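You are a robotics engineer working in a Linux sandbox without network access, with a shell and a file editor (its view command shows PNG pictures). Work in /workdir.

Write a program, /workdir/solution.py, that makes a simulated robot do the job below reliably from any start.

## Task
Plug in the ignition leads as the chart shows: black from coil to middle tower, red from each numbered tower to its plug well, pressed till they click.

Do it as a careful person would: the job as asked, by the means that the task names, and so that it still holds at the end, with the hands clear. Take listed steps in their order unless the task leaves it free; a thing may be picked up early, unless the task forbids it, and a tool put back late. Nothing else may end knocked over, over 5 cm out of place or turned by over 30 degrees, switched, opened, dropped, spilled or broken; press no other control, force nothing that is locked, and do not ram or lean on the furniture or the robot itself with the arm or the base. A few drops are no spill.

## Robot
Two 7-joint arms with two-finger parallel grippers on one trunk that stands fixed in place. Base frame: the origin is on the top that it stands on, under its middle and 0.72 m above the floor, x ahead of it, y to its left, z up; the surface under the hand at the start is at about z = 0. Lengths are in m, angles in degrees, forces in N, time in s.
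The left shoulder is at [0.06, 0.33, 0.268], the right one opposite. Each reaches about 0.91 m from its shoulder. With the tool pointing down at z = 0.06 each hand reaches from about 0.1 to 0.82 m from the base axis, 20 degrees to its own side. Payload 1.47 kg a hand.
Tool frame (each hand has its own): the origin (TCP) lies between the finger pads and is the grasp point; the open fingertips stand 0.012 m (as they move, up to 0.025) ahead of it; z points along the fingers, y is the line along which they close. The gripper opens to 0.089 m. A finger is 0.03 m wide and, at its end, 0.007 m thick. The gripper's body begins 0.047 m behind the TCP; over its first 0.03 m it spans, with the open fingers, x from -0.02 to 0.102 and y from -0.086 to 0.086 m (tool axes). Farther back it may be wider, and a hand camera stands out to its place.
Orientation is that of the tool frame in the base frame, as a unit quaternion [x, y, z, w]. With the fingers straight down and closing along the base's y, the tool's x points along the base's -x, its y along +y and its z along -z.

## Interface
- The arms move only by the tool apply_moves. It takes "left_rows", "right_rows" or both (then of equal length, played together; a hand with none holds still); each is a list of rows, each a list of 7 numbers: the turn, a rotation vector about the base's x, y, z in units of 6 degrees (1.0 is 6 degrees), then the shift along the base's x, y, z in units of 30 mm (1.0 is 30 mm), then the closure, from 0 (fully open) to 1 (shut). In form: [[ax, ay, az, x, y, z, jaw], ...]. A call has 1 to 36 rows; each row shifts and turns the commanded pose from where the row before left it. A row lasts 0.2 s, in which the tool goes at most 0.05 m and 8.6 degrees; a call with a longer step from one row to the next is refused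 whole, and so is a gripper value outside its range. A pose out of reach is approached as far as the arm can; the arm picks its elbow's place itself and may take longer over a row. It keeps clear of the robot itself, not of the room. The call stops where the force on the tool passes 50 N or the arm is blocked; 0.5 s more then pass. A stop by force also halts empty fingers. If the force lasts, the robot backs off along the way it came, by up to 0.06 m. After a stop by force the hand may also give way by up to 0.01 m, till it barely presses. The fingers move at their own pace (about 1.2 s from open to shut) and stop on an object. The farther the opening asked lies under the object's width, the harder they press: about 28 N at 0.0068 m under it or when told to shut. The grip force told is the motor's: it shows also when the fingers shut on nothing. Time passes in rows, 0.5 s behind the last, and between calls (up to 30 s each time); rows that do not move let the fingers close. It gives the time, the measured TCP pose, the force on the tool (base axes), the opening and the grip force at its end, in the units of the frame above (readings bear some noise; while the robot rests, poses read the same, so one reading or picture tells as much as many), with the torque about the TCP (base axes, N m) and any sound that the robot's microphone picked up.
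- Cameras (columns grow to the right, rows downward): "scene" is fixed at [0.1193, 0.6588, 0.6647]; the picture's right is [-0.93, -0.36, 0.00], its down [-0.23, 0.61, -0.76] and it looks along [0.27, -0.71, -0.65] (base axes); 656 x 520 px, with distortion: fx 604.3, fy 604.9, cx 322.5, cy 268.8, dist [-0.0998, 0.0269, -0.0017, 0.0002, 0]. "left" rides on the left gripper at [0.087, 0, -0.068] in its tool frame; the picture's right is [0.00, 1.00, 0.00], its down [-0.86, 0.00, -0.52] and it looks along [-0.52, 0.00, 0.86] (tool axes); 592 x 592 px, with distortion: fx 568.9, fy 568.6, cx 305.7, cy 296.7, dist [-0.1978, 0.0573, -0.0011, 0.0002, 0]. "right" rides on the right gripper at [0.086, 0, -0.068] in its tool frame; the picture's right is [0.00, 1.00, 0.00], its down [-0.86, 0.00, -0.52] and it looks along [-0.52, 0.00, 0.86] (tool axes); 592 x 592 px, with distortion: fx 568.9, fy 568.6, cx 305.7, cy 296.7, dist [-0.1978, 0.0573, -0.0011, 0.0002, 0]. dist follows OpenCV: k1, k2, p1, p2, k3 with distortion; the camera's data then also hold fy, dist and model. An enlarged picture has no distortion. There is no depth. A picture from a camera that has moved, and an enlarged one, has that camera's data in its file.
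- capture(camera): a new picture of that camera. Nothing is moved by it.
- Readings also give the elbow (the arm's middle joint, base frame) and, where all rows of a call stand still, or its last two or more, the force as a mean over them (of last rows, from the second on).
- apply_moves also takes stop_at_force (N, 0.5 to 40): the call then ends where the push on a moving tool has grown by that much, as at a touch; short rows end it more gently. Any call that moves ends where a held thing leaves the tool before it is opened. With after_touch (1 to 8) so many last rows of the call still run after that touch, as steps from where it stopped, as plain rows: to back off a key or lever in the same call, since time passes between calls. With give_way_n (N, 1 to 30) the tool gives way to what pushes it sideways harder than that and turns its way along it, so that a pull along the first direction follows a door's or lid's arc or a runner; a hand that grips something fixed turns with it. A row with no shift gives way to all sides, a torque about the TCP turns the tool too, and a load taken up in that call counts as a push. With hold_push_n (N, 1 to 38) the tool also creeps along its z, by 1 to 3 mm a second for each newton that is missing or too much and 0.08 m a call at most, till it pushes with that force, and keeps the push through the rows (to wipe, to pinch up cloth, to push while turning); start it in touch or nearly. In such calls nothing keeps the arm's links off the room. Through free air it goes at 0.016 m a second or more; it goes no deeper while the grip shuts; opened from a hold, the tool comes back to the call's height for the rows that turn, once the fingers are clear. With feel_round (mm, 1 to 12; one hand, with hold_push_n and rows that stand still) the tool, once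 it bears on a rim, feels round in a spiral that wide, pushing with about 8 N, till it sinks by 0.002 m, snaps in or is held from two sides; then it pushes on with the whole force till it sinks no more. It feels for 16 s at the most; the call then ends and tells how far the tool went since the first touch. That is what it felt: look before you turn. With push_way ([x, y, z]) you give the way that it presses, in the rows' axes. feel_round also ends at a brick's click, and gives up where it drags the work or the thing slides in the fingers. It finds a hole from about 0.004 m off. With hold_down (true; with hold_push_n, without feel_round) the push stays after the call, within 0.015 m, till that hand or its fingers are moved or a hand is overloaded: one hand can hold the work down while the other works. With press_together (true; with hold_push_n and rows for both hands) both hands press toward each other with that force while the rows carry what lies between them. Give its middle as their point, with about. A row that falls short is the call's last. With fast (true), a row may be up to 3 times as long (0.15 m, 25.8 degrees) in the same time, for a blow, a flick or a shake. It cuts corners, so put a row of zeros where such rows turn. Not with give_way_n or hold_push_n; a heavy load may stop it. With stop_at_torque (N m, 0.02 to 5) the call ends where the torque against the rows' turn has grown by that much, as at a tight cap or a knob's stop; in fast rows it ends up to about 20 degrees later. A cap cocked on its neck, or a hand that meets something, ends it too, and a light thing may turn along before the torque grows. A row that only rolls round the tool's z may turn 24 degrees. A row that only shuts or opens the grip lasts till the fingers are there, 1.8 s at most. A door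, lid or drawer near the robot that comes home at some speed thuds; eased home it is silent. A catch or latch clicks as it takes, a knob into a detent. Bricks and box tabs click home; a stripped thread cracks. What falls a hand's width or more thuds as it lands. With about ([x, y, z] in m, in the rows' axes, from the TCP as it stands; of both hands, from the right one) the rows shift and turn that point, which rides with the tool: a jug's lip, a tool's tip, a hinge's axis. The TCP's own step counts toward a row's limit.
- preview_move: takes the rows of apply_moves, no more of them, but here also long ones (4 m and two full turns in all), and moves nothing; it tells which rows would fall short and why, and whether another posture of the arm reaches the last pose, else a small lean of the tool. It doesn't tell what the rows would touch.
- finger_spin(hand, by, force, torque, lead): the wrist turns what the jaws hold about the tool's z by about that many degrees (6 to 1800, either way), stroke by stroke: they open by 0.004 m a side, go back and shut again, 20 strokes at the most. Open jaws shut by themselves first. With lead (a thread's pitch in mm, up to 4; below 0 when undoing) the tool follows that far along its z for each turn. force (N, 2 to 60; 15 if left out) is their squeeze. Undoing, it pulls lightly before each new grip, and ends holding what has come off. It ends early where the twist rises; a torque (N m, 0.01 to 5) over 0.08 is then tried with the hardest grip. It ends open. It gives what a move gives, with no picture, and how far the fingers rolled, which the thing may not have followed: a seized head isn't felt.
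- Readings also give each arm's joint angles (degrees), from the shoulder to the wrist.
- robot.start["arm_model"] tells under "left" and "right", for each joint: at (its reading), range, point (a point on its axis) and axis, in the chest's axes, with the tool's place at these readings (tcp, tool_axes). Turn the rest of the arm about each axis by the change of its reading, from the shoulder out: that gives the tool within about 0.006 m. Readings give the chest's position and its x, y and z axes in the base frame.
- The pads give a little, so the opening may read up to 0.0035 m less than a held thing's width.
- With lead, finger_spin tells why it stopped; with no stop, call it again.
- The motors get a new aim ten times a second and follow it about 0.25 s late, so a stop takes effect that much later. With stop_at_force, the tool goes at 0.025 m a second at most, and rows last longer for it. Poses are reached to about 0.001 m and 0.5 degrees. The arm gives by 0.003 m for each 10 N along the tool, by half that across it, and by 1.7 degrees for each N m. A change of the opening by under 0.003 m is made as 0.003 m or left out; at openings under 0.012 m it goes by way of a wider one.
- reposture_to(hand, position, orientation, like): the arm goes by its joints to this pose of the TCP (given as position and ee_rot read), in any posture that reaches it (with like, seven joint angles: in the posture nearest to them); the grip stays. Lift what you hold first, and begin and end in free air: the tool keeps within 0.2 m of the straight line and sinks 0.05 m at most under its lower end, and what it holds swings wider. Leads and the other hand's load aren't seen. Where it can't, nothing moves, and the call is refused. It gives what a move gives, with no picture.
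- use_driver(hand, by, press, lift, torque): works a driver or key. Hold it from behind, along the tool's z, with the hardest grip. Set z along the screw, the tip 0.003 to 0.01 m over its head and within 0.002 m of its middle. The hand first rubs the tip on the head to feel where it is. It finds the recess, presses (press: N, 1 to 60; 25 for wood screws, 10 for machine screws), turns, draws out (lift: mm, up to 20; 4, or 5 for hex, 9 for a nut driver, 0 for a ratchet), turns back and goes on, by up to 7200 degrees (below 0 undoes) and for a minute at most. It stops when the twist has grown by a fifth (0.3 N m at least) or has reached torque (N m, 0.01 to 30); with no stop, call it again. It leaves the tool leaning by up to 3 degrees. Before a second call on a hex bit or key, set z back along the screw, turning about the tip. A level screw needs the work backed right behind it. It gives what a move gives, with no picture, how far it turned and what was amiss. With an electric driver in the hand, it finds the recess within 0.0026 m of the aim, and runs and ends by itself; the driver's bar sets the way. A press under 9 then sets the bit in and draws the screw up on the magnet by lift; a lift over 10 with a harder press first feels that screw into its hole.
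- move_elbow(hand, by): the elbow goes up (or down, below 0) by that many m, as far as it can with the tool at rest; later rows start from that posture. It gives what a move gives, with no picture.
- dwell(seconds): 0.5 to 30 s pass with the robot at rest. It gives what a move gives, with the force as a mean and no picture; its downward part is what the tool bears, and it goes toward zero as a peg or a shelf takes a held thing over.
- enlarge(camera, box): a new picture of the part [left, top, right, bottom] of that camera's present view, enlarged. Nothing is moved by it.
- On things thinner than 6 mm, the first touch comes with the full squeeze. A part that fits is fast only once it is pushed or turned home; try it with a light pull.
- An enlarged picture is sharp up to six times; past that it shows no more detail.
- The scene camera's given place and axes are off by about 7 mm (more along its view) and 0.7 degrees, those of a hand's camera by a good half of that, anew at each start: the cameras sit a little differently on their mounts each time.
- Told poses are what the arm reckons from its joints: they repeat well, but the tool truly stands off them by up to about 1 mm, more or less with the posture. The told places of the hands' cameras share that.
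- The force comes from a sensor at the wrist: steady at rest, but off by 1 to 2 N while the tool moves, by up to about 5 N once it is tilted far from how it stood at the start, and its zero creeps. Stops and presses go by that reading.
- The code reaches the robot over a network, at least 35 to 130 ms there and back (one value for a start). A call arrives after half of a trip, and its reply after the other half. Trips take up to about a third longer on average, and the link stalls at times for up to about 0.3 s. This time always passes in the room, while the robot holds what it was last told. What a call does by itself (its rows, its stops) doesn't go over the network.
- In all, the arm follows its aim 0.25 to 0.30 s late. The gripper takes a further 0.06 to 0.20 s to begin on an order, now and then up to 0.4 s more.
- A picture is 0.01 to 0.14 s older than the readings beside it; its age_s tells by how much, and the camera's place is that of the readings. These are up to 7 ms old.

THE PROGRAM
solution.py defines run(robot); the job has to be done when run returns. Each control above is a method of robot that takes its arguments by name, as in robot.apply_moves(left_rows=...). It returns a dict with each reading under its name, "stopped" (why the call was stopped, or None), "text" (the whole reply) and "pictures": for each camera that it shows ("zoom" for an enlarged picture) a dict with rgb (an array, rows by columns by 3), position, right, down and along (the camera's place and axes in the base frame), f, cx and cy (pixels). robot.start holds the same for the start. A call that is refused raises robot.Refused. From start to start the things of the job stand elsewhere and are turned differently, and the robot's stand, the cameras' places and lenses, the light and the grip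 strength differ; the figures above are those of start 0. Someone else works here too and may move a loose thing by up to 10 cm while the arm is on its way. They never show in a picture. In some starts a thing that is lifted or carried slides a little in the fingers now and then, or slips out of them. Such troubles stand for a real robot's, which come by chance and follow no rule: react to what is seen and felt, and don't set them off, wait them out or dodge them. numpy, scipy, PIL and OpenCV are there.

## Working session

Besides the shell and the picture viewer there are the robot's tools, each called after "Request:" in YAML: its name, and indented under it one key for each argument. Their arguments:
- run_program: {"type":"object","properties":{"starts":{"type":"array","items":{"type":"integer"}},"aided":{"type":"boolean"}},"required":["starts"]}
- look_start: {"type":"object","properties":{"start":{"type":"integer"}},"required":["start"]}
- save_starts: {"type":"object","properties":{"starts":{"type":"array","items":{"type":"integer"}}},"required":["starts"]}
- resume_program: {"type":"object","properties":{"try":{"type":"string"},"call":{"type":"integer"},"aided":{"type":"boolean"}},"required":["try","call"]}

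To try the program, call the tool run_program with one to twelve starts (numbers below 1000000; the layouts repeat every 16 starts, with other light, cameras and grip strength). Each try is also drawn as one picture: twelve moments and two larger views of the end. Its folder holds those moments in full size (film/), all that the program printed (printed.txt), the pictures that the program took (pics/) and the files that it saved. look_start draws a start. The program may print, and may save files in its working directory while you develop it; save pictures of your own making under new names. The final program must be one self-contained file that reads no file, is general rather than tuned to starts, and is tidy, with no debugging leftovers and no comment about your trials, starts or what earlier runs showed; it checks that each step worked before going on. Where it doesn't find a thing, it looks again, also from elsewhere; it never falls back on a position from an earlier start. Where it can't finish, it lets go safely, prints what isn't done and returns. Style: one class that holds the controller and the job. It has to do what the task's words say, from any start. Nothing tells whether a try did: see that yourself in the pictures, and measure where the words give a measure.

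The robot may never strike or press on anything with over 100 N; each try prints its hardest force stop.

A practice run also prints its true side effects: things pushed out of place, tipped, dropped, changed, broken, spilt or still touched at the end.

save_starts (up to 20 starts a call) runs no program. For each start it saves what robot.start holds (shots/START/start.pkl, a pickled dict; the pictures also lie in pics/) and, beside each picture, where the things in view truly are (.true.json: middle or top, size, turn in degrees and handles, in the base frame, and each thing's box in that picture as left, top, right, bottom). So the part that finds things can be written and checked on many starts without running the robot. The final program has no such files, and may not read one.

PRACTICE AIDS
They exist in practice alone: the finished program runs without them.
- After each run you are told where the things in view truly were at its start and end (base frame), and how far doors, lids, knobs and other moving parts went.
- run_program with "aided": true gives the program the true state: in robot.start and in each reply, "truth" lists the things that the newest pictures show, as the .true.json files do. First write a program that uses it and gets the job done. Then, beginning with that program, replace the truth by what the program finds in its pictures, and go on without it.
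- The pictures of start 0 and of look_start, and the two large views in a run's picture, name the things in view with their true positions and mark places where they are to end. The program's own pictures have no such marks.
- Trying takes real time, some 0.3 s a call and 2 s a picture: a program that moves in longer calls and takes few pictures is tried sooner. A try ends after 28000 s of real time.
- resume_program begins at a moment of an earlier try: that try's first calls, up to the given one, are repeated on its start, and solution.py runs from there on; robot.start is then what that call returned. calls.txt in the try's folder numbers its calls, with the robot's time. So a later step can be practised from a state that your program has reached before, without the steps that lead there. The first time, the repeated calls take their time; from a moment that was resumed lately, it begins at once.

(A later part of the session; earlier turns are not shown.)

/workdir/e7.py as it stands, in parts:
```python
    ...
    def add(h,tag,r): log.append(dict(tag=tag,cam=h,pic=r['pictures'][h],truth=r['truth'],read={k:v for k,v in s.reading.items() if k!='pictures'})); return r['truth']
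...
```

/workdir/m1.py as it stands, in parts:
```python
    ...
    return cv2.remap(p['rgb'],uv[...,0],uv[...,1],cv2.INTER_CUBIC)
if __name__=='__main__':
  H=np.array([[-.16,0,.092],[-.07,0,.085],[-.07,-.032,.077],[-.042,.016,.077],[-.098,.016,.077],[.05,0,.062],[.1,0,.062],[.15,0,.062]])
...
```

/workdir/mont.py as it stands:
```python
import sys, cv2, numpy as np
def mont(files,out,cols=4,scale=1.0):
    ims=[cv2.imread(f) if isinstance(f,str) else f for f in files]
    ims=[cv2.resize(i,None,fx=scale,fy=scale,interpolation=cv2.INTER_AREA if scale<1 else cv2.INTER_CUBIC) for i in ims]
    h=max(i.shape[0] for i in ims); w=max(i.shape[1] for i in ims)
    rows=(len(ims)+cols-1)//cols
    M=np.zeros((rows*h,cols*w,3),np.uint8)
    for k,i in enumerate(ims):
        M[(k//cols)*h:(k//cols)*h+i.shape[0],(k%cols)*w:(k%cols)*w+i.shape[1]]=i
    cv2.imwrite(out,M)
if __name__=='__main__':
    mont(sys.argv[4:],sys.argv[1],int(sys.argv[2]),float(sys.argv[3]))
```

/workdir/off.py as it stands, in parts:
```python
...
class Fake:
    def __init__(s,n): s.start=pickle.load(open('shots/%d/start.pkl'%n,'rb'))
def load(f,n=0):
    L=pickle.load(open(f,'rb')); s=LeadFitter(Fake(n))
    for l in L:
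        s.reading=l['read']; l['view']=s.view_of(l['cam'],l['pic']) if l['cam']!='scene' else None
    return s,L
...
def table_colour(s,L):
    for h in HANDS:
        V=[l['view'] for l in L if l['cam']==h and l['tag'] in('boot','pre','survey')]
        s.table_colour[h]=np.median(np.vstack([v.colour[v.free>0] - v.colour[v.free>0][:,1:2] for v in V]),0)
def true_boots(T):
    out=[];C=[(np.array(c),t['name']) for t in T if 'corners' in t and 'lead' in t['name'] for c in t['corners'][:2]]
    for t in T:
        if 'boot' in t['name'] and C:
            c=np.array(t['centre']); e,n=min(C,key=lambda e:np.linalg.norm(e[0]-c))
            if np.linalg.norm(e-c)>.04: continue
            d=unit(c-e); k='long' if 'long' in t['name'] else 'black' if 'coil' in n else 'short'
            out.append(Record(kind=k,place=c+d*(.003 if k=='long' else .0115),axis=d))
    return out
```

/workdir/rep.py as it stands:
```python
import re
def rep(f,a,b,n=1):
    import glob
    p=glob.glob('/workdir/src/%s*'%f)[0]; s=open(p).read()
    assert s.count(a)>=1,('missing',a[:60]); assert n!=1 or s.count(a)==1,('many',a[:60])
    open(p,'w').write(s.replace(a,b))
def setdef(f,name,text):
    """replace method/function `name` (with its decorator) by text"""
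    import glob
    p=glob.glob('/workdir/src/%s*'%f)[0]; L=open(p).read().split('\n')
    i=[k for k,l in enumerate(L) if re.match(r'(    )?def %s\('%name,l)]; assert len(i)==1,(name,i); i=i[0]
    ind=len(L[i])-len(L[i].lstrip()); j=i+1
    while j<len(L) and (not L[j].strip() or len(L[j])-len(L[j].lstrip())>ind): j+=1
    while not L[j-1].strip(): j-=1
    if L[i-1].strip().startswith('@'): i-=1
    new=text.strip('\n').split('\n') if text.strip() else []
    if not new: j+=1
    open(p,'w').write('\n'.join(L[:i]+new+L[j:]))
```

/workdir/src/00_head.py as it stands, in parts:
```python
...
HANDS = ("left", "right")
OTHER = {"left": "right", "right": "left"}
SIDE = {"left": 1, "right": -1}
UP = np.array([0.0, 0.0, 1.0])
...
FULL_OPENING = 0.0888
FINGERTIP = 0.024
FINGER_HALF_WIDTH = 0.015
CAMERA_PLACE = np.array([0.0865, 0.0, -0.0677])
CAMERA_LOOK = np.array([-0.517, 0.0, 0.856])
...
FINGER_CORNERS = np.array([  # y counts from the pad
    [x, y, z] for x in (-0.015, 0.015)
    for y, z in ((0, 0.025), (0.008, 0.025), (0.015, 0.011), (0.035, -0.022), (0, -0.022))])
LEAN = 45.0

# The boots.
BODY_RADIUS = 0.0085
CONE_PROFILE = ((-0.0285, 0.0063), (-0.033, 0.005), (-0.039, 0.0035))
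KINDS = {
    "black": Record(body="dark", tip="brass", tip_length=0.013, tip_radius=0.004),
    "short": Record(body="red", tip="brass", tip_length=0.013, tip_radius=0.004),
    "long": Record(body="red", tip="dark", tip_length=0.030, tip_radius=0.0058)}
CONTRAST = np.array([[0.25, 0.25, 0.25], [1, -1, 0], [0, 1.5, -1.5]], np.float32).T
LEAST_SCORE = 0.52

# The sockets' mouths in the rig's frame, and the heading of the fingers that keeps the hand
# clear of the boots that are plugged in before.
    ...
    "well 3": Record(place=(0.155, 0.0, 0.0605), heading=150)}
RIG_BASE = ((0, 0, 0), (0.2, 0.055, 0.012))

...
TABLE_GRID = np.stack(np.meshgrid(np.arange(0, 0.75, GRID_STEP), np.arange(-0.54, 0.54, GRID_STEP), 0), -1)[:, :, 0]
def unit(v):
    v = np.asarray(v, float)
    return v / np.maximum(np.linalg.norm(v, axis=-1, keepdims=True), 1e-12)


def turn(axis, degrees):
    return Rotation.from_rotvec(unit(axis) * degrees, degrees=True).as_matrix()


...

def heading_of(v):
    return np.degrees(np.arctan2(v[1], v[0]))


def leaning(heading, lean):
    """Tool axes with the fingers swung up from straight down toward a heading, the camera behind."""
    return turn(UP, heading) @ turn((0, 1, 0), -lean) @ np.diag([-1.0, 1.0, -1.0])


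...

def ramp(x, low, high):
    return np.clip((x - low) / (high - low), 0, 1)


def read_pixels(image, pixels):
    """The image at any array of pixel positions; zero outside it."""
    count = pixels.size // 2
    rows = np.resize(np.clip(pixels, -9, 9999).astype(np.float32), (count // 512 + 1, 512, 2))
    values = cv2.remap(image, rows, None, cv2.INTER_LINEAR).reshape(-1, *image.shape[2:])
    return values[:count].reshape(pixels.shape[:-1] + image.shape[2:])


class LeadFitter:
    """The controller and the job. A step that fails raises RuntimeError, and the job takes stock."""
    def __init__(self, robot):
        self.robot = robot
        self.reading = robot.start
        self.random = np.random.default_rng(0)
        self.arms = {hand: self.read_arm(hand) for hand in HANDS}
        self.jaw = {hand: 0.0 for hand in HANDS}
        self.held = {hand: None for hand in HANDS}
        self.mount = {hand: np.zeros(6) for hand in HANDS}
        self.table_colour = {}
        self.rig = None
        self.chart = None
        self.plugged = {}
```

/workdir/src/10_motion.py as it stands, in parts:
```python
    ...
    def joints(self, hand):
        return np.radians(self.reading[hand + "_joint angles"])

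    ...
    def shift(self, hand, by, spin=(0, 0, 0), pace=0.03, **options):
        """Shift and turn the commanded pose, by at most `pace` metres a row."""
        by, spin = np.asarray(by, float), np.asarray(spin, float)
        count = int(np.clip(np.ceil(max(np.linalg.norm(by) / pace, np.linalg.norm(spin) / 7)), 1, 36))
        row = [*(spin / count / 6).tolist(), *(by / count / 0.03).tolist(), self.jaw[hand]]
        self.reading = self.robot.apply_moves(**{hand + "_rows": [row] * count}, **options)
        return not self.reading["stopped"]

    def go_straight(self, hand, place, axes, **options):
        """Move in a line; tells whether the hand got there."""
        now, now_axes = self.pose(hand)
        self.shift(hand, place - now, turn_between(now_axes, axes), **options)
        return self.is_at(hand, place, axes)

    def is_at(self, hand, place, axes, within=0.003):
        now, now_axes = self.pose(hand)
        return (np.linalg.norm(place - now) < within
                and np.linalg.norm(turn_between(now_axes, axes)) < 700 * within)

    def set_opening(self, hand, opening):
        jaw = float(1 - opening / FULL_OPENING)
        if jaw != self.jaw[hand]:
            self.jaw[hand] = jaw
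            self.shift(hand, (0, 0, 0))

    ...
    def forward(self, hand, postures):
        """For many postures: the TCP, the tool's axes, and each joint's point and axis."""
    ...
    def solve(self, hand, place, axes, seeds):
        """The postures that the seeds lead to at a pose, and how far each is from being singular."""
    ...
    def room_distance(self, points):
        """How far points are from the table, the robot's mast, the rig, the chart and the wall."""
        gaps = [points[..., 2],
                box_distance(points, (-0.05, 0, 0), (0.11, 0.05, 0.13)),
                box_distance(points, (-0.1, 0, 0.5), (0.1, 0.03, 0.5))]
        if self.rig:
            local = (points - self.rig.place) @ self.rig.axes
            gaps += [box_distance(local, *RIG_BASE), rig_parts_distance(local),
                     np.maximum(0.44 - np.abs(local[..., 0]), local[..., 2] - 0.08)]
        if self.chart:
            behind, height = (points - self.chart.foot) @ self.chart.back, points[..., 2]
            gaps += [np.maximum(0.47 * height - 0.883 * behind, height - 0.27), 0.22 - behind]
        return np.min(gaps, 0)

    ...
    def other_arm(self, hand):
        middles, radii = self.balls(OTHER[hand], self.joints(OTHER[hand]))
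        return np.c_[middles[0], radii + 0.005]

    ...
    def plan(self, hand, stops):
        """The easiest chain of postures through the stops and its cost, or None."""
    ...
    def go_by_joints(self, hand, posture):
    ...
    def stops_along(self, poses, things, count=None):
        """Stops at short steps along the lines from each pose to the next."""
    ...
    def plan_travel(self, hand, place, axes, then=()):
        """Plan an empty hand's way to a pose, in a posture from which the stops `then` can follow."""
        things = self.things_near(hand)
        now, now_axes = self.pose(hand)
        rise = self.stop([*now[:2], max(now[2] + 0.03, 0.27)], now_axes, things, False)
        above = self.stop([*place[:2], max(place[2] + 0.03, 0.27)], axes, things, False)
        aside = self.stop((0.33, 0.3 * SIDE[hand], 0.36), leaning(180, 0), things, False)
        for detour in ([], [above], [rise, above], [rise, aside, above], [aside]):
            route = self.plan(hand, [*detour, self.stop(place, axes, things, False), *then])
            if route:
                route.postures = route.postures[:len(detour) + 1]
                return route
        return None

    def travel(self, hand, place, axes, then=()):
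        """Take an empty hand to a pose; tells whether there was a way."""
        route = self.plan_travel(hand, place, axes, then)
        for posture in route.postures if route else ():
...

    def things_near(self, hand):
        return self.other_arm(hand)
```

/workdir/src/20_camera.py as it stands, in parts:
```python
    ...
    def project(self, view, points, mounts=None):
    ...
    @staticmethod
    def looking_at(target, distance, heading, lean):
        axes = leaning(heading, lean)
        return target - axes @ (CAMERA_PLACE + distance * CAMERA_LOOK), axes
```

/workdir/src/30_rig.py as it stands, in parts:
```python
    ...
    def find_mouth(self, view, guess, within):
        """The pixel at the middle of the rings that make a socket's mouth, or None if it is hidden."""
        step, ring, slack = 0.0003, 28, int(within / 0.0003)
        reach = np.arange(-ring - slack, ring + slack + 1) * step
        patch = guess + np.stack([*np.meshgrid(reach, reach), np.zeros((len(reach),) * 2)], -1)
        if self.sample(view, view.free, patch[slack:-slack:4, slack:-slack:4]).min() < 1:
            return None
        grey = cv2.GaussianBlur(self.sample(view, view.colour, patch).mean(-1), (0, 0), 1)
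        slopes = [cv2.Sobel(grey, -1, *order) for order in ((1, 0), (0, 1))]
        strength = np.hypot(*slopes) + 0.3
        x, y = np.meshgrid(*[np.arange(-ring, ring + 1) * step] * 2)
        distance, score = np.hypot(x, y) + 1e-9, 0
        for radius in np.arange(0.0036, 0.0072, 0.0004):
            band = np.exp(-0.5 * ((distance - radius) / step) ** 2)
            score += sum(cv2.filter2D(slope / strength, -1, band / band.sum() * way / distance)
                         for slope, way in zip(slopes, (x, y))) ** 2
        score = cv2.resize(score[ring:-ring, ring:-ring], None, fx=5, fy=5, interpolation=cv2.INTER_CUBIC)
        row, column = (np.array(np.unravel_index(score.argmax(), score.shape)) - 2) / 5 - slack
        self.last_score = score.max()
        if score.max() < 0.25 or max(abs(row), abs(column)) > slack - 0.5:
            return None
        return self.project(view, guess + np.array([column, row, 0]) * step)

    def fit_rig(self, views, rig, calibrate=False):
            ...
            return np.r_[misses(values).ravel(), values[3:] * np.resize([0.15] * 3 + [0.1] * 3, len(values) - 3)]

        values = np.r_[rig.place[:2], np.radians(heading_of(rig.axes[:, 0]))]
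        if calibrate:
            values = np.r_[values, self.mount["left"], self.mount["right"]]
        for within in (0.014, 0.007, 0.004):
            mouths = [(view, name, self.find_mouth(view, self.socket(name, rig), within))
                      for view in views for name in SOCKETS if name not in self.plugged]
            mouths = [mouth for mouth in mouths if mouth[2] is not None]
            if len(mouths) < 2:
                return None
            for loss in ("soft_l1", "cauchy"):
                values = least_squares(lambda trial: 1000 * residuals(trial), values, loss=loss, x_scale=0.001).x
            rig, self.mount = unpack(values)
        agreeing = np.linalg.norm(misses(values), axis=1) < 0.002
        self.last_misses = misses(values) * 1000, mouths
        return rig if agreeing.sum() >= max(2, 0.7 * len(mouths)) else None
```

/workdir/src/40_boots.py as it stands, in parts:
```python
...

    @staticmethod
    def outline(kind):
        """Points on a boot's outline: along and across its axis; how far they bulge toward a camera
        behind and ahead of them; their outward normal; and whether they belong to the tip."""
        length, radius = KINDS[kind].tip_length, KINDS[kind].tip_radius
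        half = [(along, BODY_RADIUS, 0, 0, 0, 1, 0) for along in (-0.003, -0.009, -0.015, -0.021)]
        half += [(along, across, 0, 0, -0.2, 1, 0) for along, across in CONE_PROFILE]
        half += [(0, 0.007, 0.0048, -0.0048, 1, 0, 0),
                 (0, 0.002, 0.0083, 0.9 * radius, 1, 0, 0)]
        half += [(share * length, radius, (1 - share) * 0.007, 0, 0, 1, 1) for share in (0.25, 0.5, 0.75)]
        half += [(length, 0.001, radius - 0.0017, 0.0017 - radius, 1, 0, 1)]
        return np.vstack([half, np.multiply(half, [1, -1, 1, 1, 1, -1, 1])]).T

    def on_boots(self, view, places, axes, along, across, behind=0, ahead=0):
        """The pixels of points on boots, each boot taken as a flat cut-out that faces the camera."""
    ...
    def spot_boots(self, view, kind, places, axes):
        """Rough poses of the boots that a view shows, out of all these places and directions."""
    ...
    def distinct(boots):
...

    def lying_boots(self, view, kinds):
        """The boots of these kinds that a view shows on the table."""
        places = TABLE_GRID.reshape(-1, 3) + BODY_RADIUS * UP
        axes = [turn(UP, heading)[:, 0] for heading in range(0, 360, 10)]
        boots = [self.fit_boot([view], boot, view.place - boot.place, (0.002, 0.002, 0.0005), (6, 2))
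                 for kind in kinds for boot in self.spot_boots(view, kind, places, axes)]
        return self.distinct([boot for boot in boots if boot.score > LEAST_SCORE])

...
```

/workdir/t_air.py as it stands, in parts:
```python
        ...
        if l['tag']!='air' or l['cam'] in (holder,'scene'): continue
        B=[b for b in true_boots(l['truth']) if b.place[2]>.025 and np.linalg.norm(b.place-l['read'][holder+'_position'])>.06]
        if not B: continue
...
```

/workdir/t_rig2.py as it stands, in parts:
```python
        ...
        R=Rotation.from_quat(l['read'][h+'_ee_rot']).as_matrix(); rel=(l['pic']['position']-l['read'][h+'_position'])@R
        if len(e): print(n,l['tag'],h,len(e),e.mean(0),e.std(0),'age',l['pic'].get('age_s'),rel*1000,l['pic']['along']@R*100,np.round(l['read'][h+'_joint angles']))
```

```bash
cd /workdir && cat > src/50_take.py <<'E'
    # ------------------------------------------------------------------ taking boots

    def held_boot(self, hand):
        place, axes = self.pose(hand)
        boot = self.held[hand]
        return Record(kind=boot.kind, place=place + axes @ boot.place, axis=axes @ boot.axis)

    def note_grip(self, hand, boot):
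        place, axes = self.pose(hand)
        self.held[hand] = Record(kind=boot.kind, place=(boot.place - place) @ axes, axis=boot.axis @ axes)

    def check_grips(self):
        for hand in HANDS:
            if self.held[hand] and abs(self.reading[hand + "_width"] - 2 * BODY_RADIUS) > 0.0025:
                self.held[hand] = None
                self.let_go(hand)
                raise RuntimeError(f"the {hand} hand has no hold on its boot")

    def let_go(self, hand):
        """Open a little and draw the fingers off the boot."""
        self.held[hand] = None
        self.set_opening(hand, 0.023)
        self.shift(hand, self.pose(hand)[1] @ (0.06 * GRIP_SIDE - 0.015 * GRIP.axis), pace=0.012)

    def holding_pose(self, hand, place, heading, tilt=0.0):
        """The pose that puts the hand's boot at `place`, its tip swung back by `tilt` from straight down."""
        boot = self.held[hand] or GRIP
        axes = self.rig.axes @ leaning(heading, np.degrees(np.arctan2(boot.axis[0], boot.axis[2])) - tilt)
        return place - axes @ boot.place, axes

    def carry(self, hand, pose, onward=()):
        """Take a held boot to a pose, in a posture from which the `onward` poses can follow."""
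        stops = self.stops_along([self.pose(hand), pose], self.other_arm(hand))
        route = self.plan(hand, stops + self.stops_along([pose, *onward], ())) or self.plan(hand, stops)
        if not route:
            raise RuntimeError(f"no way for the {hand} hand to carry its boot")
        for posture in route.postures[:len(stops)]:
            self.go_by_joints(hand, posture)
            self.check_grips()

    def carry_both(self, ways):
        """Take each hand to the first pose of its way, by turns, so that the cable stays slack."""
        count = 1 + int(max(np.linalg.norm((ways[hand][0][0] - self.pose(hand)[0])[:2]) for hand in HANDS) / 0.08)
        steps = {hand: self.stops_along([self.pose(hand), ways[hand][0]], (), count) for hand in HANDS}
        for index in range(count):
            span = {hand: np.linalg.norm(steps[hand][index].place - self.pose(OTHER[hand])[0]) for hand in HANDS}
            for hand in sorted(HANDS, key=span.get):
                self.carry(hand, (steps[hand][index].place, steps[hand][index].axes), ways[hand])

    @staticmethod
    def grasp_pose(boot, side, back=0.0):
        """The pose that grips a boot from a side, or that stands `back` from there. A boot that is off
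        the table is taken deeper into the fingers."""
        axes = frame_of(boot.axis, side) @ frame_of(GRIP.axis, GRIP_SIDE).T
        place = boot.place - axes @ GRIP.place
        lowest = min((place + (FINGER_CORNERS + [0, 0.015, 0]) * [1, way, 1] @ axes.T)[:, 2].min() for way in (1, -1))
        return place + (back - np.clip(lowest - 0.001, -0.002, 0.003)) * axes @ GRIP_SIDE, axes

    def approach(self, hand, boot, sides, onward):
        """Bring the open fingers before a boot; tells from which side, or None if there is no way."""
        routes = []
        for rank, side in enumerate(sides):
            before, grasp = self.grasp_pose(boot, side, 0.05), self.grasp_pose(boot, side)
            lifted = grasp[0] + 0.05 * UP, grasp[1]
            route = self.plan_travel(hand, *before, self.stops_along([before, grasp], self.other_arm(hand))
                                     + self.stops_along([grasp, lifted, *onward], ()))
            if route:
                routes.append((route.cost + rank, rank, route.postures))
            if len(routes) == 2:
                break
        if not routes:
            return None
        _, rank, postures = min(routes)
        for posture in postures:
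            self.go_by_joints(hand, posture)
        return sides[rank]

    def take(self, hand, boot, view, sides, onward):
        """Grip a boot that a view shows; tells whether there was a way to it."""
        self.set_opening(hand, 0.029 if boot.place[2] < 0.04 else 0.04)
        side = self.approach(hand, boot, sides, onward)
        if side is None:
            return False
        for back, doubt in ((0.028, 0.01), (0.0, 0.002)):
            boot = self.fit_boot([view, self.look(hand)], boot, view.place - boot.place, (0.002, 0.002, doubt), (4, 8))
            if boot.score < LEAST_SCORE:
                self.shift(hand, 0.03 * self.pose(hand)[1] @ GRIP_SIDE)
                raise RuntimeError("the boot is not where it was seen")
            if not self.go_straight(hand, *self.grasp_pose(boot, side, back), pace=0.005, stop_at_force=6):
                self.shift(hand, 0.05 * self.pose(hand)[1] @ GRIP_SIDE)
                raise RuntimeError(f"the {hand} hand did not get down to the boot")
        self.set_opening(hand, 0)
        self.note_grip(hand, boot)
        self.check_grips()
        return True

    def crowding(self, view, boot):
        """How much lies beside a boot, where the fingers go."""
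        layers = self.layers(view)
        along, across = np.meshgrid(np.linspace(-0.034, -0.01, 9), np.outer([1, -1], [0.013, 0.016, 0.019, 0.022]))
        pixels = self.on_boots(view, boot.place[None], boot.axis[None], along.ravel(), across.ravel())
        return read_pixels(layers["red"] + layers["brass"] + 0.3 * layers["dark"], pixels).mean()

    def pick_up(self, lead):
        """Take the handiest boot of a lead off the table."""
        options = []
        for view in self.survey():
            for hand in HANDS:
                for boot in self.lying_boots(view, SOCKETS[lead[hand]].kind):
                    tries = sum(np.linalg.norm(boot.place - place) < 0.01 for place in self.tried)
                    cost = (10 * self.crowding(view, boot) - 5 * boot.score - 2 * SIDE[hand] * boot.axis[1]
                            + 5 * abs(boot.place[0] - 0.28) + 1.5 * tries)
                    options.append(Record(cost=cost, hand=hand, boot=boot, view=view))
        for option in sorted(options, key=lambda option: option.cost):
            hand = option.hand
            self.park(OTHER[hand])
            self.tried.append(option.boot.place)
            if self.take(hand, option.boot, option.view, [UP], [self.showing_pose(hand, lead)]):
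                self.shift(hand, 0.05 * UP, pace=0.012)
                return
        raise RuntimeError("no boot of the lead lies where a hand can take it")

    def showing_place(self, hand, lead):
        """Where a hand's boot is while the lead is handed over, in front of the rig."""
        middle = self.rig.place - 0.15 * self.rig.axes[:, 1]
        middle = middle - self.rig.axes[:, 0] * (middle[1] / self.rig.axes[1, 0] + 0.11 * SIDE[hand])
        return np.r_[max(middle[0], 0.27), middle[1], 0.16]

    def showing_pose(self, hand, lead):
        shape = KINDS[SOCKETS[lead[hand]].kind]
        return self.holding_pose(hand, self.showing_place(hand, lead) + shape.sag * UP,
                                 90 - 90 * SIDE[hand], shape.showing_tilt)

    def take_hanging(self, hand, lead):
        """Hold the lead up with the other hand, and take the boot that hangs free."""
        holder, kind = OTHER[hand], SOCKETS[lead[hand]].kind
        self.park(hand)
        self.carry(holder, self.showing_pose(holder, lead), self.way_to_socket(holder, lead))
        self.reading = self.robot.dwell(seconds=8)
        self.check_grips()
        boot = Record(place=self.showing_place(hand, lead), axis=-UP)
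        inward = heading_of(self.pose(holder)[0] - boot.place)
        self.hanging = cable_balls(self.held_boot(holder), boot, kind, 0.03)
        for swing, distance, lean in ((-50, 0.22, 15), (0, 0.3, 0), (40, 0.3, 20)):
            view = self.look_at(hand, boot.place, distance, inward + swing * SIDE[hand], lean)
            found = [other for other in (self.boots_around(view, kind, boot.place) if view else ())
                     if other.place[2] > 0.05 and np.linalg.norm(other.place - self.pose(holder)[0]) > 0.1]
            if found:
                self.hanging = cable_balls(self.held_boot(holder), found[0], kind, 0.02)
                sides = [-turn(UP, inward + swing * SIDE[hand])[:, 0] + 0.3 * UP for swing in (0, 30, -30, 60, -60)]
                if self.take(hand, found[0], view, sides, self.way_to_socket(hand, lead)):
                    return
        raise RuntimeError("the free boot is not where a hand can take it")

E
cat > src/60_plug.py <<'E'
    # ------------------------------------------------------------------ plugging

    def over_socket(self, hand, name, back=0.0):
        """The pose that holds a boot upright just above its socket, or `back` from there."""
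        socket = SOCKETS[name]
        offset = (KINDS[socket.kind].tip_length + HOVER) * UP - back * turn(UP, socket.heading)[:, 0]
        return self.holding_pose(hand, self.socket(name) + self.rig.axes @ offset, socket.heading)

    def way_to_socket(self, hand, lead):
        """A hand's poses from the hand-over to its socket. Boots come in low from the front, under the
        leads that are in. The left hand first waits where its camera sees the right hand's socket."""
        way = [self.over_socket(hand, lead[hand], 0.06), self.over_socket(hand, lead[hand])]
        if hand == "left" and lead["right"] not in self.plugged:
            span = 0.48 * KINDS[SOCKETS[lead[hand]].kind].lead_length
            place = self.socket(lead["right"]) + 0.075 * UP - span * self.rig.axes @ turn(UP, 35)[:, 0]
            way.insert(0, self.holding_pose(hand, place, 15))
        return way

    def close_look(self, hand, target):
        """An enlarged view of what is around a point, or None if the camera does not face it."""
        place, axes = self.pose(hand)
        local = (target - place) @ axes - CAMERA_PLACE
        depth, lens = local @ CAMERA_LOOK, self.robot.start["pictures"][hand]
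        pixel = (np.array([local[1], local @ np.cross(CAMERA_LOOK, (0, 1, 0))]) * lens["f"] / max(depth, 1e-3)
                 + [lens["cx"], lens["cy"]])
        size = min(lens["rgb"].shape[:2])
        if pixel.min() < 0 or pixel.max() > size:
            return None
        half = min(0.05 * lens["f"] / depth, size / 2 - 1)
        pixel = np.clip(pixel, half, size - 1 - half)
        return self.look(hand, np.r_[pixel - half, pixel + half].astype(int).tolist())

    def aim(self, hand, name):
        """Set the boot upright over its socket's mouth, as both cameras see them."""
        boot, mouth = self.held_boot(hand), self.socket(name)
        views = [view for view in (self.close_look(side, boot.place) for side in (hand, OTHER[hand])) if view]
        deep = views[0].place - boot.place
        seen = self.fit_boot(views, boot, deep, (0.003, 0.001, 0.003), (1, 5))
        if seen.score < 0.45 or len(views) == 1:
            seen = self.fit_boot(views[:1], boot, deep, (0.003, 0.001, 0.0002), (1, 0.3))
        self.note_grip(hand, seen)
        sideways, offsets = [0.1 * np.eye(3)], [0, 0, 0]
        for view in views:
            found = self.find_mouth(view, mouth, 0.01)
            if found is not None:
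                sideways.append(unit(np.cross(UP, found - view.place)))
                offsets.append(sideways[-1] @ (found - mouth))
        self.rig.place = self.rig.place + np.linalg.lstsq(np.vstack(sideways), offsets, rcond=None)[0]
        self.last_aim = seen.score, len(views), offsets[3:]
        self.go_straight(hand, *self.over_socket(hand, name), pace=0.004)

    def press_home(self, hand, name):
        """Press the boot into its socket, giving way sideways; tells whether it clicked home."""
        def height():
            return self.held_boot(hand).place[2] - self.socket(name)[2]

        def push(by):
            sideways = np.clip(0.0002 * (self.force(hand) - rest), -0.001, 0.001) * [1, 1, 0]
            self.shift(hand, sideways - by * UP, pace=0.001)
            return (self.force(hand) - rest)[2]

        rest, length = self.force(hand), KINDS[SOCKETS[name].kind].tip_length
        self.shift(hand, (length - 0.005 - height()) * UP, pace=0.002, stop_at_force=8)
        if height() > length - 0.002:
            self.reading = self.robot.apply_moves(**{hand + "_rows": [[0] * 6 + [1]] * 2}, hold_push_n=10,
                                                  feel_round=5, push_way=[0, 0, -1])
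        clicked = False
        for _ in range(30):
            force = push(float(np.clip(height() - 0.006, 0.002, 0.006)))
            clicked = clicked or "snap" in str(self.reading.get("heard"))
            if force > (12 if clicked else 42) or height() < -0.005 or self.reading["stopped"]:
                break
        for _ in range(8):
            if force < 4:
                break
            force = push(-min(0.0003 * force, 0.004))
        return clicked

    def plug(self, hand, lead):
        name, other = lead[hand], OTHER[hand]
        if self.held[other]:
            self.carry_both({side: self.way_to_socket(side, lead) for side in HANDS})
        else:
            self.park(other)
            self.carry(hand, self.over_socket(hand, name, 0.06), [self.over_socket(hand, name)])
        if not self.go_straight(hand, *self.over_socket(hand, name), pace=0.008):
            raise RuntimeError(f"the {hand} hand did not get to the {name}")
        if not self.held[other]:
            self.look_at(other, self.socket(name), 0.25, heading_of(self.rig.axes[:, 0]) + SOCKETS[name].watch, 30)
        self.check_grips()
        self.aim(hand, name)
        if not self.press_home(hand, name):
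            raise RuntimeError(f"no click at the {name}")
        self.plugged.add(name)
        self.let_go(hand)

E
cat > src/70_job.py <<'E'
    # ------------------------------------------------------------------ the job

    def survey(self):
        """Views of the table from above, one from each hand."""
        views = []
        for hand in HANDS:
            if self.travel(hand, *self.looking_at(np.array([0.29, 0.17 * SIDE[hand], 0]), 0.5, 180, -31)):
                self.set_opening(hand, FULL_OPENING)
                views.append(self.look(hand))
        return views

    def calibrate(self):
        """Find the rig, and learn from its sockets how the cameras sit on the hands."""
        views = [self.view_of(hand, self.robot.start["pictures"][hand]) for hand in HANDS] + self.survey()
        for view in views:
            colours = view.colour[view.free > 0]
            self.table_colour[view.hand] = np.median(colours - colours[:, 1:2], axis=0)
        self.rig = self.spot_rig(views)
        if not self.rig:
            raise RuntimeError("the rig is not in sight")
        for hand in HANDS:
            self.park(OTHER[hand])
            for along, distance, heading, lean in ((0, 0.3, -110, -25), (-0.05, 0.22, -175, -20), (-0.09, 0.2, -65, 15)):
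                target = self.rig.place + self.rig.axes @ (along * SIDE[hand], 0, 0.08)
                views.append(self.look_at(hand, target, distance, heading * SIDE[hand], lean))
        self.rig = self.fit_rig([view for view in views if view], self.rig, calibrate=True)
        if not self.rig:
            raise RuntimeError("the rig's sockets are not in sight")

    def fit_lead(self, lead):
        """Work on a lead, from whatever state it is in, till both its boots are home."""
        for _ in range(8):
            to_plug = [hand for hand in ("right", "left") if lead[hand] not in self.plugged]
            empty = [hand for hand in to_plug if not self.held[hand]]
            if not to_plug:
                return
            try:
                if len(empty) == 2:
                    self.pick_up(lead)
                elif empty:
                    self.take_hanging(empty[0], lead)
                else:
                    self.plug(to_plug[0], lead)
            except RuntimeError as trouble:
                print(f"Trying again: {trouble}.")
            self.hanging = np.zeros((0, 4))
        raise RuntimeError("too many tries")

    def run(self):
        self.calibrate()
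        for lead in LEADS:
            self.fit_lead(lead)
        for hand in HANDS[::-1]:
            self.park(hand)


def run(robot):
    LeadFitter(robot).run()
E
python3 - <<'E'
import sys,re; sys.path.insert(0,'/workdir')
from rep import *
p='/workdir/src/00_head.py'; s=open(p).read()
a=s.index('KINDS = {'); b=s.index('CONTRAST =')
s=s[:a]+'''KINDS = {  # a lead that is held by one boot, tilted by showing_tilt, lets the other hang lower by its sag
    "black": Record(body="dark", tip="brass", tip_length=0.013, tip_radius=0.004,
                    lead_length=0.305, showing_tilt=45, sag=0.07),
    "short": Record(body="red", tip="brass", tip_length=0.013, tip_radius=0.004,
                    lead_length=0.395, showing_tilt=25, sag=0.17),
    "long": Record(body="red", tip="dark", tip_length=0.030, tip_radius=0.0058,
                   lead_length=0.395, showing_tilt=25, sag=0.17)}
'''+s[b:]
a=s.index("# The sockets' mouths"); b=s.index('RIG_BASE =')
s=s[:a]+'''# The sockets' mouths in the rig's frame, the heading of the fingers that keeps the hand clear of
# the boots that are in before, and the heading along which an empty hand can watch.
SOCKETS = {
    "coil": Record(place=(-0.160, 0.0, 0.093), kind="black", heading=30, watch=120),
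    "middle tower": Record(place=(-0.062, 0.0, 0.091), kind="black", heading=150, watch=60),
    "tower 1": Record(place=(-0.062, -0.030, 0.087), kind="short", heading=60, watch=150),
    "tower 2": Record(place=(-0.036, 0.015, 0.087), kind="short", heading=130, watch=190),
    "tower 3": Record(place=(-0.088, 0.015, 0.087), kind="short", heading=65, watch=118),
    "well 1": Record(place=(0.055, 0.0, 0.0605), kind="long", heading=105, watch=35),
    "well 2": Record(place=(0.105, 0.0, 0.0605), kind="long", heading=105, watch=35),
    "well 3": Record(place=(0.155, 0.0, 0.0605), kind="long", heading=140, watch=35)}
LEADS = ({"left": "coil", "right": "middle tower"}, {"left": "tower 3", "right": "well 3"},
         {"left": "tower 2", "right": "well 2"}, {"left": "tower 1", "right": "well 1"})
HOVER = 0.011
'''+s[b:]
s=s.replace('LEAN = 45.0\n','''GRIP = Record(place=np.array([0.0064, 0.0, 0.0348]), axis=np.array([1.0, 0.0, 1.0]) / np.sqrt(2))
GRIP_SIDE = np.array([1.0, 0.0, -1.0]) / np.sqrt(2)  # from a held boot toward the hand
''').replace('FINGERTIP = 0.024\nFINGER_HALF_WIDTH = 0.015\n','')
s=s.replace('''def heading_of(''','''def frame_of(axis, side):
    across = unit(np.cross(side, axis))
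    return np.column_stack([axis, across, np.cross(axis, across)])


def heading_of(''').replace('''def ramp(''','''def cable_balls(first, second, kind, radius):
    """Balls along the bow that a lead makes between its two boots."""
    share = np.linspace(0, 1, 30)[:, None]
    for reach in np.arange(0.02, 0.4, 0.01):
        points = ((1 - share) ** 2 * ((1 + 2 * share) * first.place - 3 * share * reach * first.axis)
                  + share ** 2 * ((3 - 2 * share) * second.place - 3 * (1 - share) * reach * second.axis))
        if np.linalg.norm(np.diff(points, axis=0), axis=1).sum() > KINDS[kind].lead_length:
            break
    return np.c_[points, np.full(len(points), radius)]


def ramp(''').replace('''        self.chart = None
        self.plugged = {}
''','''        self.plugged = set()
        self.hanging = np.zeros((0, 4))
        self.tried = []
''')
open(p,'w').write(s)
rep('10','''        if self.chart:
            behind, height = (points - self.chart.foot) @ self.chart.back, points[..., 2]
''','''            behind, height = local[..., 1] - 0.045, local[..., 2]
''')
setdef('10','things_near','''
    def things_near(self, hand):
        """Balls that cover the other arm and the leads that are off the table."""
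        bows = [cable_balls(*[Record(place=self.socket(name), axis=-UP) for name in lead.values()],
                            SOCKETS[lead["left"]].kind, 0.008)
                for lead in LEADS if self.plugged.issuperset(lead.values())]
        return np.vstack([self.other_arm(hand), self.hanging, *bows])

    def park(self, hand):
        pose = np.array([0.3, 0.45 * SIDE[hand], 0.3]), leaning(-110 * SIDE[hand], 10)
        if not self.is_at(hand, *pose, 0.015) and not self.travel(hand, *pose):
            raise RuntimeError(f"the {hand} arm has no way aside")
''')
setdef('20','looking_at','''
    @staticmethod
    def looking_at(target, distance, heading, lean):
        axes = leaning(heading, lean)
        return target - axes @ (CAMERA_PLACE + distance * CAMERA_LOOK), axes

    def look_at(self, hand, target, distance, heading, lean):
        """An empty hand's view of a point from about that side, or None if there is no way there."""
        for swing, scale, dip in ((0, 1, 0), (-20, 1, -10), (20, 1.2, -10), (0, 0.8, 10), (-40, 1.1, -20)):
            if self.travel(hand, *self.looking_at(target, scale * distance, heading + swing * SIDE[hand], lean + dip)):
                return self.look(hand)
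        return None
''')
rep('30','''        return self.project(view, guess + np.array([column, row, 0]) * step)''','''        return guess + np.array([column, row, 0]) * step''')
rep('30','"""The pixel at the middle of the rings that make a socket\'s mouth, or None if it is hidden."""','"""The middle of the rings that make a socket\'s mouth, level with `guess`, or None if it is hidden."""')
rep('30','''            mouths = [mouth for mouth in mouths if mouth[2] is not None]
''','''            mouths = [(view, name, self.project(view, point)) for view, name, point in mouths if point is not None]
''')
setdef('40','lying_boots','''
    def lying_boots(self, view, kind):
        """The boots of a kind that a view shows on the table."""
        places = TABLE_GRID.reshape(-1, 3) + BODY_RADIUS * UP
        axes = [turn(UP, heading)[:, 0] for heading in range(0, 360, 10)]
        boots = [self.fit_boot([view], boot, view.place - boot.place, (0.002, 0.002, 0.0005), (6, 2))
                 for boot in self.spot_boots(view, kind, places, axes)]
        return self.distinct([boot for boot in boots if boot.score > LEAST_SCORE])
''')
E
cat > fake.py <<'E'
"""kinematic dry run of the job: no physics, perception from the truth"""
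from off import *
import json,copy
def truth_of(n):
    T={}
    for f in glob.glob('shots/%d/pics/*.true.json'%n)+glob.glob('shots/%d/pics/*.true.json'%(n+16)):
        J=json.load(open(f)); J=J if isinstance(J,list) else [v for v in J.values() if isinstance(v,list)][0]
        for t in J: T[(t['name'],tuple(np.round(t['centre'],2)))]=t
    return list(T.values())
class KinRobot:
    class Refused(Exception): pass
    def __init__(r,n): r.start=pickle.load(open('shots/%d/start.pkl'%n,'rb')); r.state={k:v for k,v in r.start.items()}; r.state['stopped']=None; r.n=0; r.log=[]
    def put(r,h,q):
        (p,),(R,)=r.s.forward(h,q)[:2]; r.state=dict(r.state); r.n+=1
        r.state.update({h+'_position':p,h+'_ee_rot':Rotation.from_matrix(R).as_quat(),h+'_joint angles':np.degrees(q)}); r.log.append((h,np.degrees(q).round())); return r.state
    def reposture_to(r,hand,position,like,orientation): return r.put(hand,np.radians(like))
    def dwell(r,seconds): return r.state
    def apply_moves(r,**k):
        for h in HANDS:
            if h+'_rows' in k:
                q=np.radians(r.state[h+'_joint angles']); (p,),(R,)=r.s.forward(h,q)[:2]
                for row in k[h+'_rows']:
                    p=p+np.array(row[3:6])*.03; R=Rotation.from_rotvec(np.array(row[:3])*6,degrees=True).as_matrix()@R
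                    Q=r.s.solve(h,p,R,q[None])[0]
                    if len(Q): q=Q[0]
                r.put(h,q); r.state[h+'_width']=max(.0167,.0888*(1-row[6]))
        return r.state
class Dry(LeadFitter):
    def __init__(s,n):
        r=KinRobot(n); super().__init__(r); r.s=s; T=truth_of(n); s.notes=[]
        g=[t for t in T if 'rig' in t['name']][0]; s.true_rig=Record(place=np.array(g['centre'])*[1,1,0],axes=turn(UP,g['yaw']))
        s.B=s.distinct([Record(score=.7,**vars(b)) for b in true_boots(T)])
    def view_of(s,h,p): return s.look(h)
    def look(s,h,box=None):
        p,R=s.pose(h); return Record(hand=h,place=p+R@CAMERA_PLACE,colour=np.ones((2,2,3)),free=np.ones((2,2)))
    def look_at(s,h,*a):
        v=super().look_at(h,*a)
        if v is None: s.notes.append('nolook %s %s'%(h,np.round(a[2])))
        return v
    def spot_rig(s,v): return copy.deepcopy(s.true_rig)
    def fit_rig(s,*a,**k): return copy.deepcopy(s.true_rig)
    def lying_boots(s,v,kind): return [b for b in s.B if b.kind==kind and b.place[2]<.03 and v.hand=='left']
    def crowding(s,v,b): return s.random.uniform(0,.1)
    def fit_boot(s,v,b,*a): return b
    def boots_around(s,v,kind,place):
        hb=s.held_boot(OTHER[v.hand]); d=turn(UP,s.random.normal(0,8))@unit(-s.pose(OTHER[v.hand])[1][:,0]*[1,1,0]); k=kind=='black'; t=np.radians(41 if k else 15)
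        return [Record(kind=kind,score=.7,place=hb.place+d*(.247 if k else .22)-UP*(.07 if k else .17),axis=d*np.sin(t)-UP*np.cos(t))]
    def take(s,h,b,*a):
        ok=super().take(h,b,*a); s.notes.append('%s%s'%(h[0].upper() if b.place[2]<.03 else h[0],'' if ok else '!'))
        if ok and hasattr(b,'lead'): s.B=[o for o in s.B if o.lead!=b.lead]
        return ok
    def aim(s,h,name): pass
    def press_home(s,h,name):
        p,R=s.pose(h); ok=s.go_straight(h,p-UP*(HOVER+KINDS[SOCKETS[name].kind].tip_length+.01),R,pace=.01)
        s.notes.append(name[0]+name[-1]+('' if ok else '!')); s.seats[name]=np.degrees(s.joints(h)).round(); return True
if __name__=='__main__':
    for n in map(int,sys.argv[1:]):
        s=Dry(n); s.seats={}; t=time.time()
        try: s.run()
        except RuntimeError as e: s.notes.append(str(e))
        print(n,len(s.B),s.true_rig.place[:2],round(heading_of(s.true_rig.axes[:,0])),' '.join(s.notes),'calls',s.robot.n,'%.0fs'%(time.time()-t),flush=True)
        if len(sys.argv)==2:
            for k,v in s.seats.items(): print(k,v)
E
python3 - <<'E'
s=open('/workdir/off.py').read()
s=s.replace("C=[(np.array(c),t['name']) for t in T if 'corners' in t and 'lead' in t['name'] for c in t['corners'][:2]]","C=[(np.array(c),t['name']+str(np.round(t['centre'],2))) for t in T if 'corners' in t and 'lead' in t['name'] for c in t['corners']]").replace("axis=d))","axis=d,lead=n))")
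open('/workdir/off.py','w').write(s)
E
python3 fake.py 0
```

```text
Trying again: no boot of the lead lies where a hand can take it.
Trying again: no way for the right hand to carry its boot.
Trying again: no way for the right hand to carry its boot.
Trying again: no way for the right hand to carry its boot.
Trying again: no way for the right hand to carry its boot.
Trying again: no way for the right hand to carry its boot.
0 4 [0.42 0.06] -100 L r mr cl R l too many tries calls 76 3s
middle tower [-60. -40. 113. 127. 123.  23.  88.]
coil [ 32.  -6. -35. 152.  69.  42.  49.]
```

```bash
cd /workdir && ls shots/0 shots/0/pics; python3 - <<'E'
from fake import *
for t in truth_of(0):
    if 'lead' in t['name']: print({k:v for k,v in t.items() if k in('name','centre','corners')})
print([sum('boot' in t['name'] for t in truth_of(n)) for n in range(16)])
s=Dry(0); print(np.degrees(s.arms['left'].low),np.degrees(s.arms['left'].high)); print(s.arms['left'].points*100)
E
```

```text
shots/0:
pics
start.pkl

shots/0/pics:
000_left.json
000_left.png
000_left.true.json
000_right.json
000_right.png
000_right.true.json
000_scene.json
000_scene.png
000_scene.true.json
{'name': 'coil lead', 'centre': [0.167, -0.025, 0.005], 'corners': [[0.174, 0.091, 0.009], [0.161, -0.141, 0.009], [0.161, -0.141, 0.009], [0.174, 0.091, 0.009]]}
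{'name': 'short lead boot', 'centre': [0.175, 0.115, 0.009]}
{'name': 'short lead boot', 'centre': [0.16, -0.164, 0.009]}
{'name': 'spark plug lead', 'centre': [0.226, -0.054, 0.005], 'corners': [[0.239, 0.107, 0.009], [0.207, -0.214, 0.009], [0.207, -0.214, 0.009], [0.239, 0.107, 0.009]]}
{'name': 'short lead boot', 'centre': [0.24, 0.13, 0.009]}
{'name': 'long lead boot', 'centre': [0.203, -0.246, 0.009]}
{'name': 'spark plug lead', 'centre': [0.262, 0.067, 0.005], 'corners': [[0.265, 0.229, 0.009], [0.257, -0.094, 0.009], [0.257, -0.094, 0.009], [0.265, 0.229, 0.009]]}
{'name': 'short lead boot', 'centre': [0.265, 0.252, 0.009]}
{'name': 'long lead boot', 'centre': [0.256, -0.126, 0.009]}
{'name': 'spark plug lead', 'centre': [0.302, -0.007, 0.005], 'corners': [[0.309, 0.154, 0.009], [0.296, -0.169, 0.009], [0.296, -0.169, 0.009], [0.309, 0.154, 0.009]]}
{'name': 'short lead boot', 'centre': [0.31, 0.177, 0.009]}
{'name': 'long lead boot', 'centre': [0.294, -0.2, 0.009]}
[8, 8, 8, 8, 8, 8, 8, 8, 8, 8, 8, 7, 8, 8, 8, 8]
[-175. -116. -175.   -3. -175.  -95. -175.] [175. 118. 175. 181. 175. 178. 175.]
[[ 6.03 33.01 26.8 ]
 [ 6.03 33.01 26.8 ]
 [-3.91 43.3  52.37]
 [ 0.54 41.79 54.71]
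 [32.59 27.68 57.4 ]
 [32.59 27.68 57.4 ]
 [39.4  24.31 47.7 ]
 [39.39 24.3  32.72]]
```

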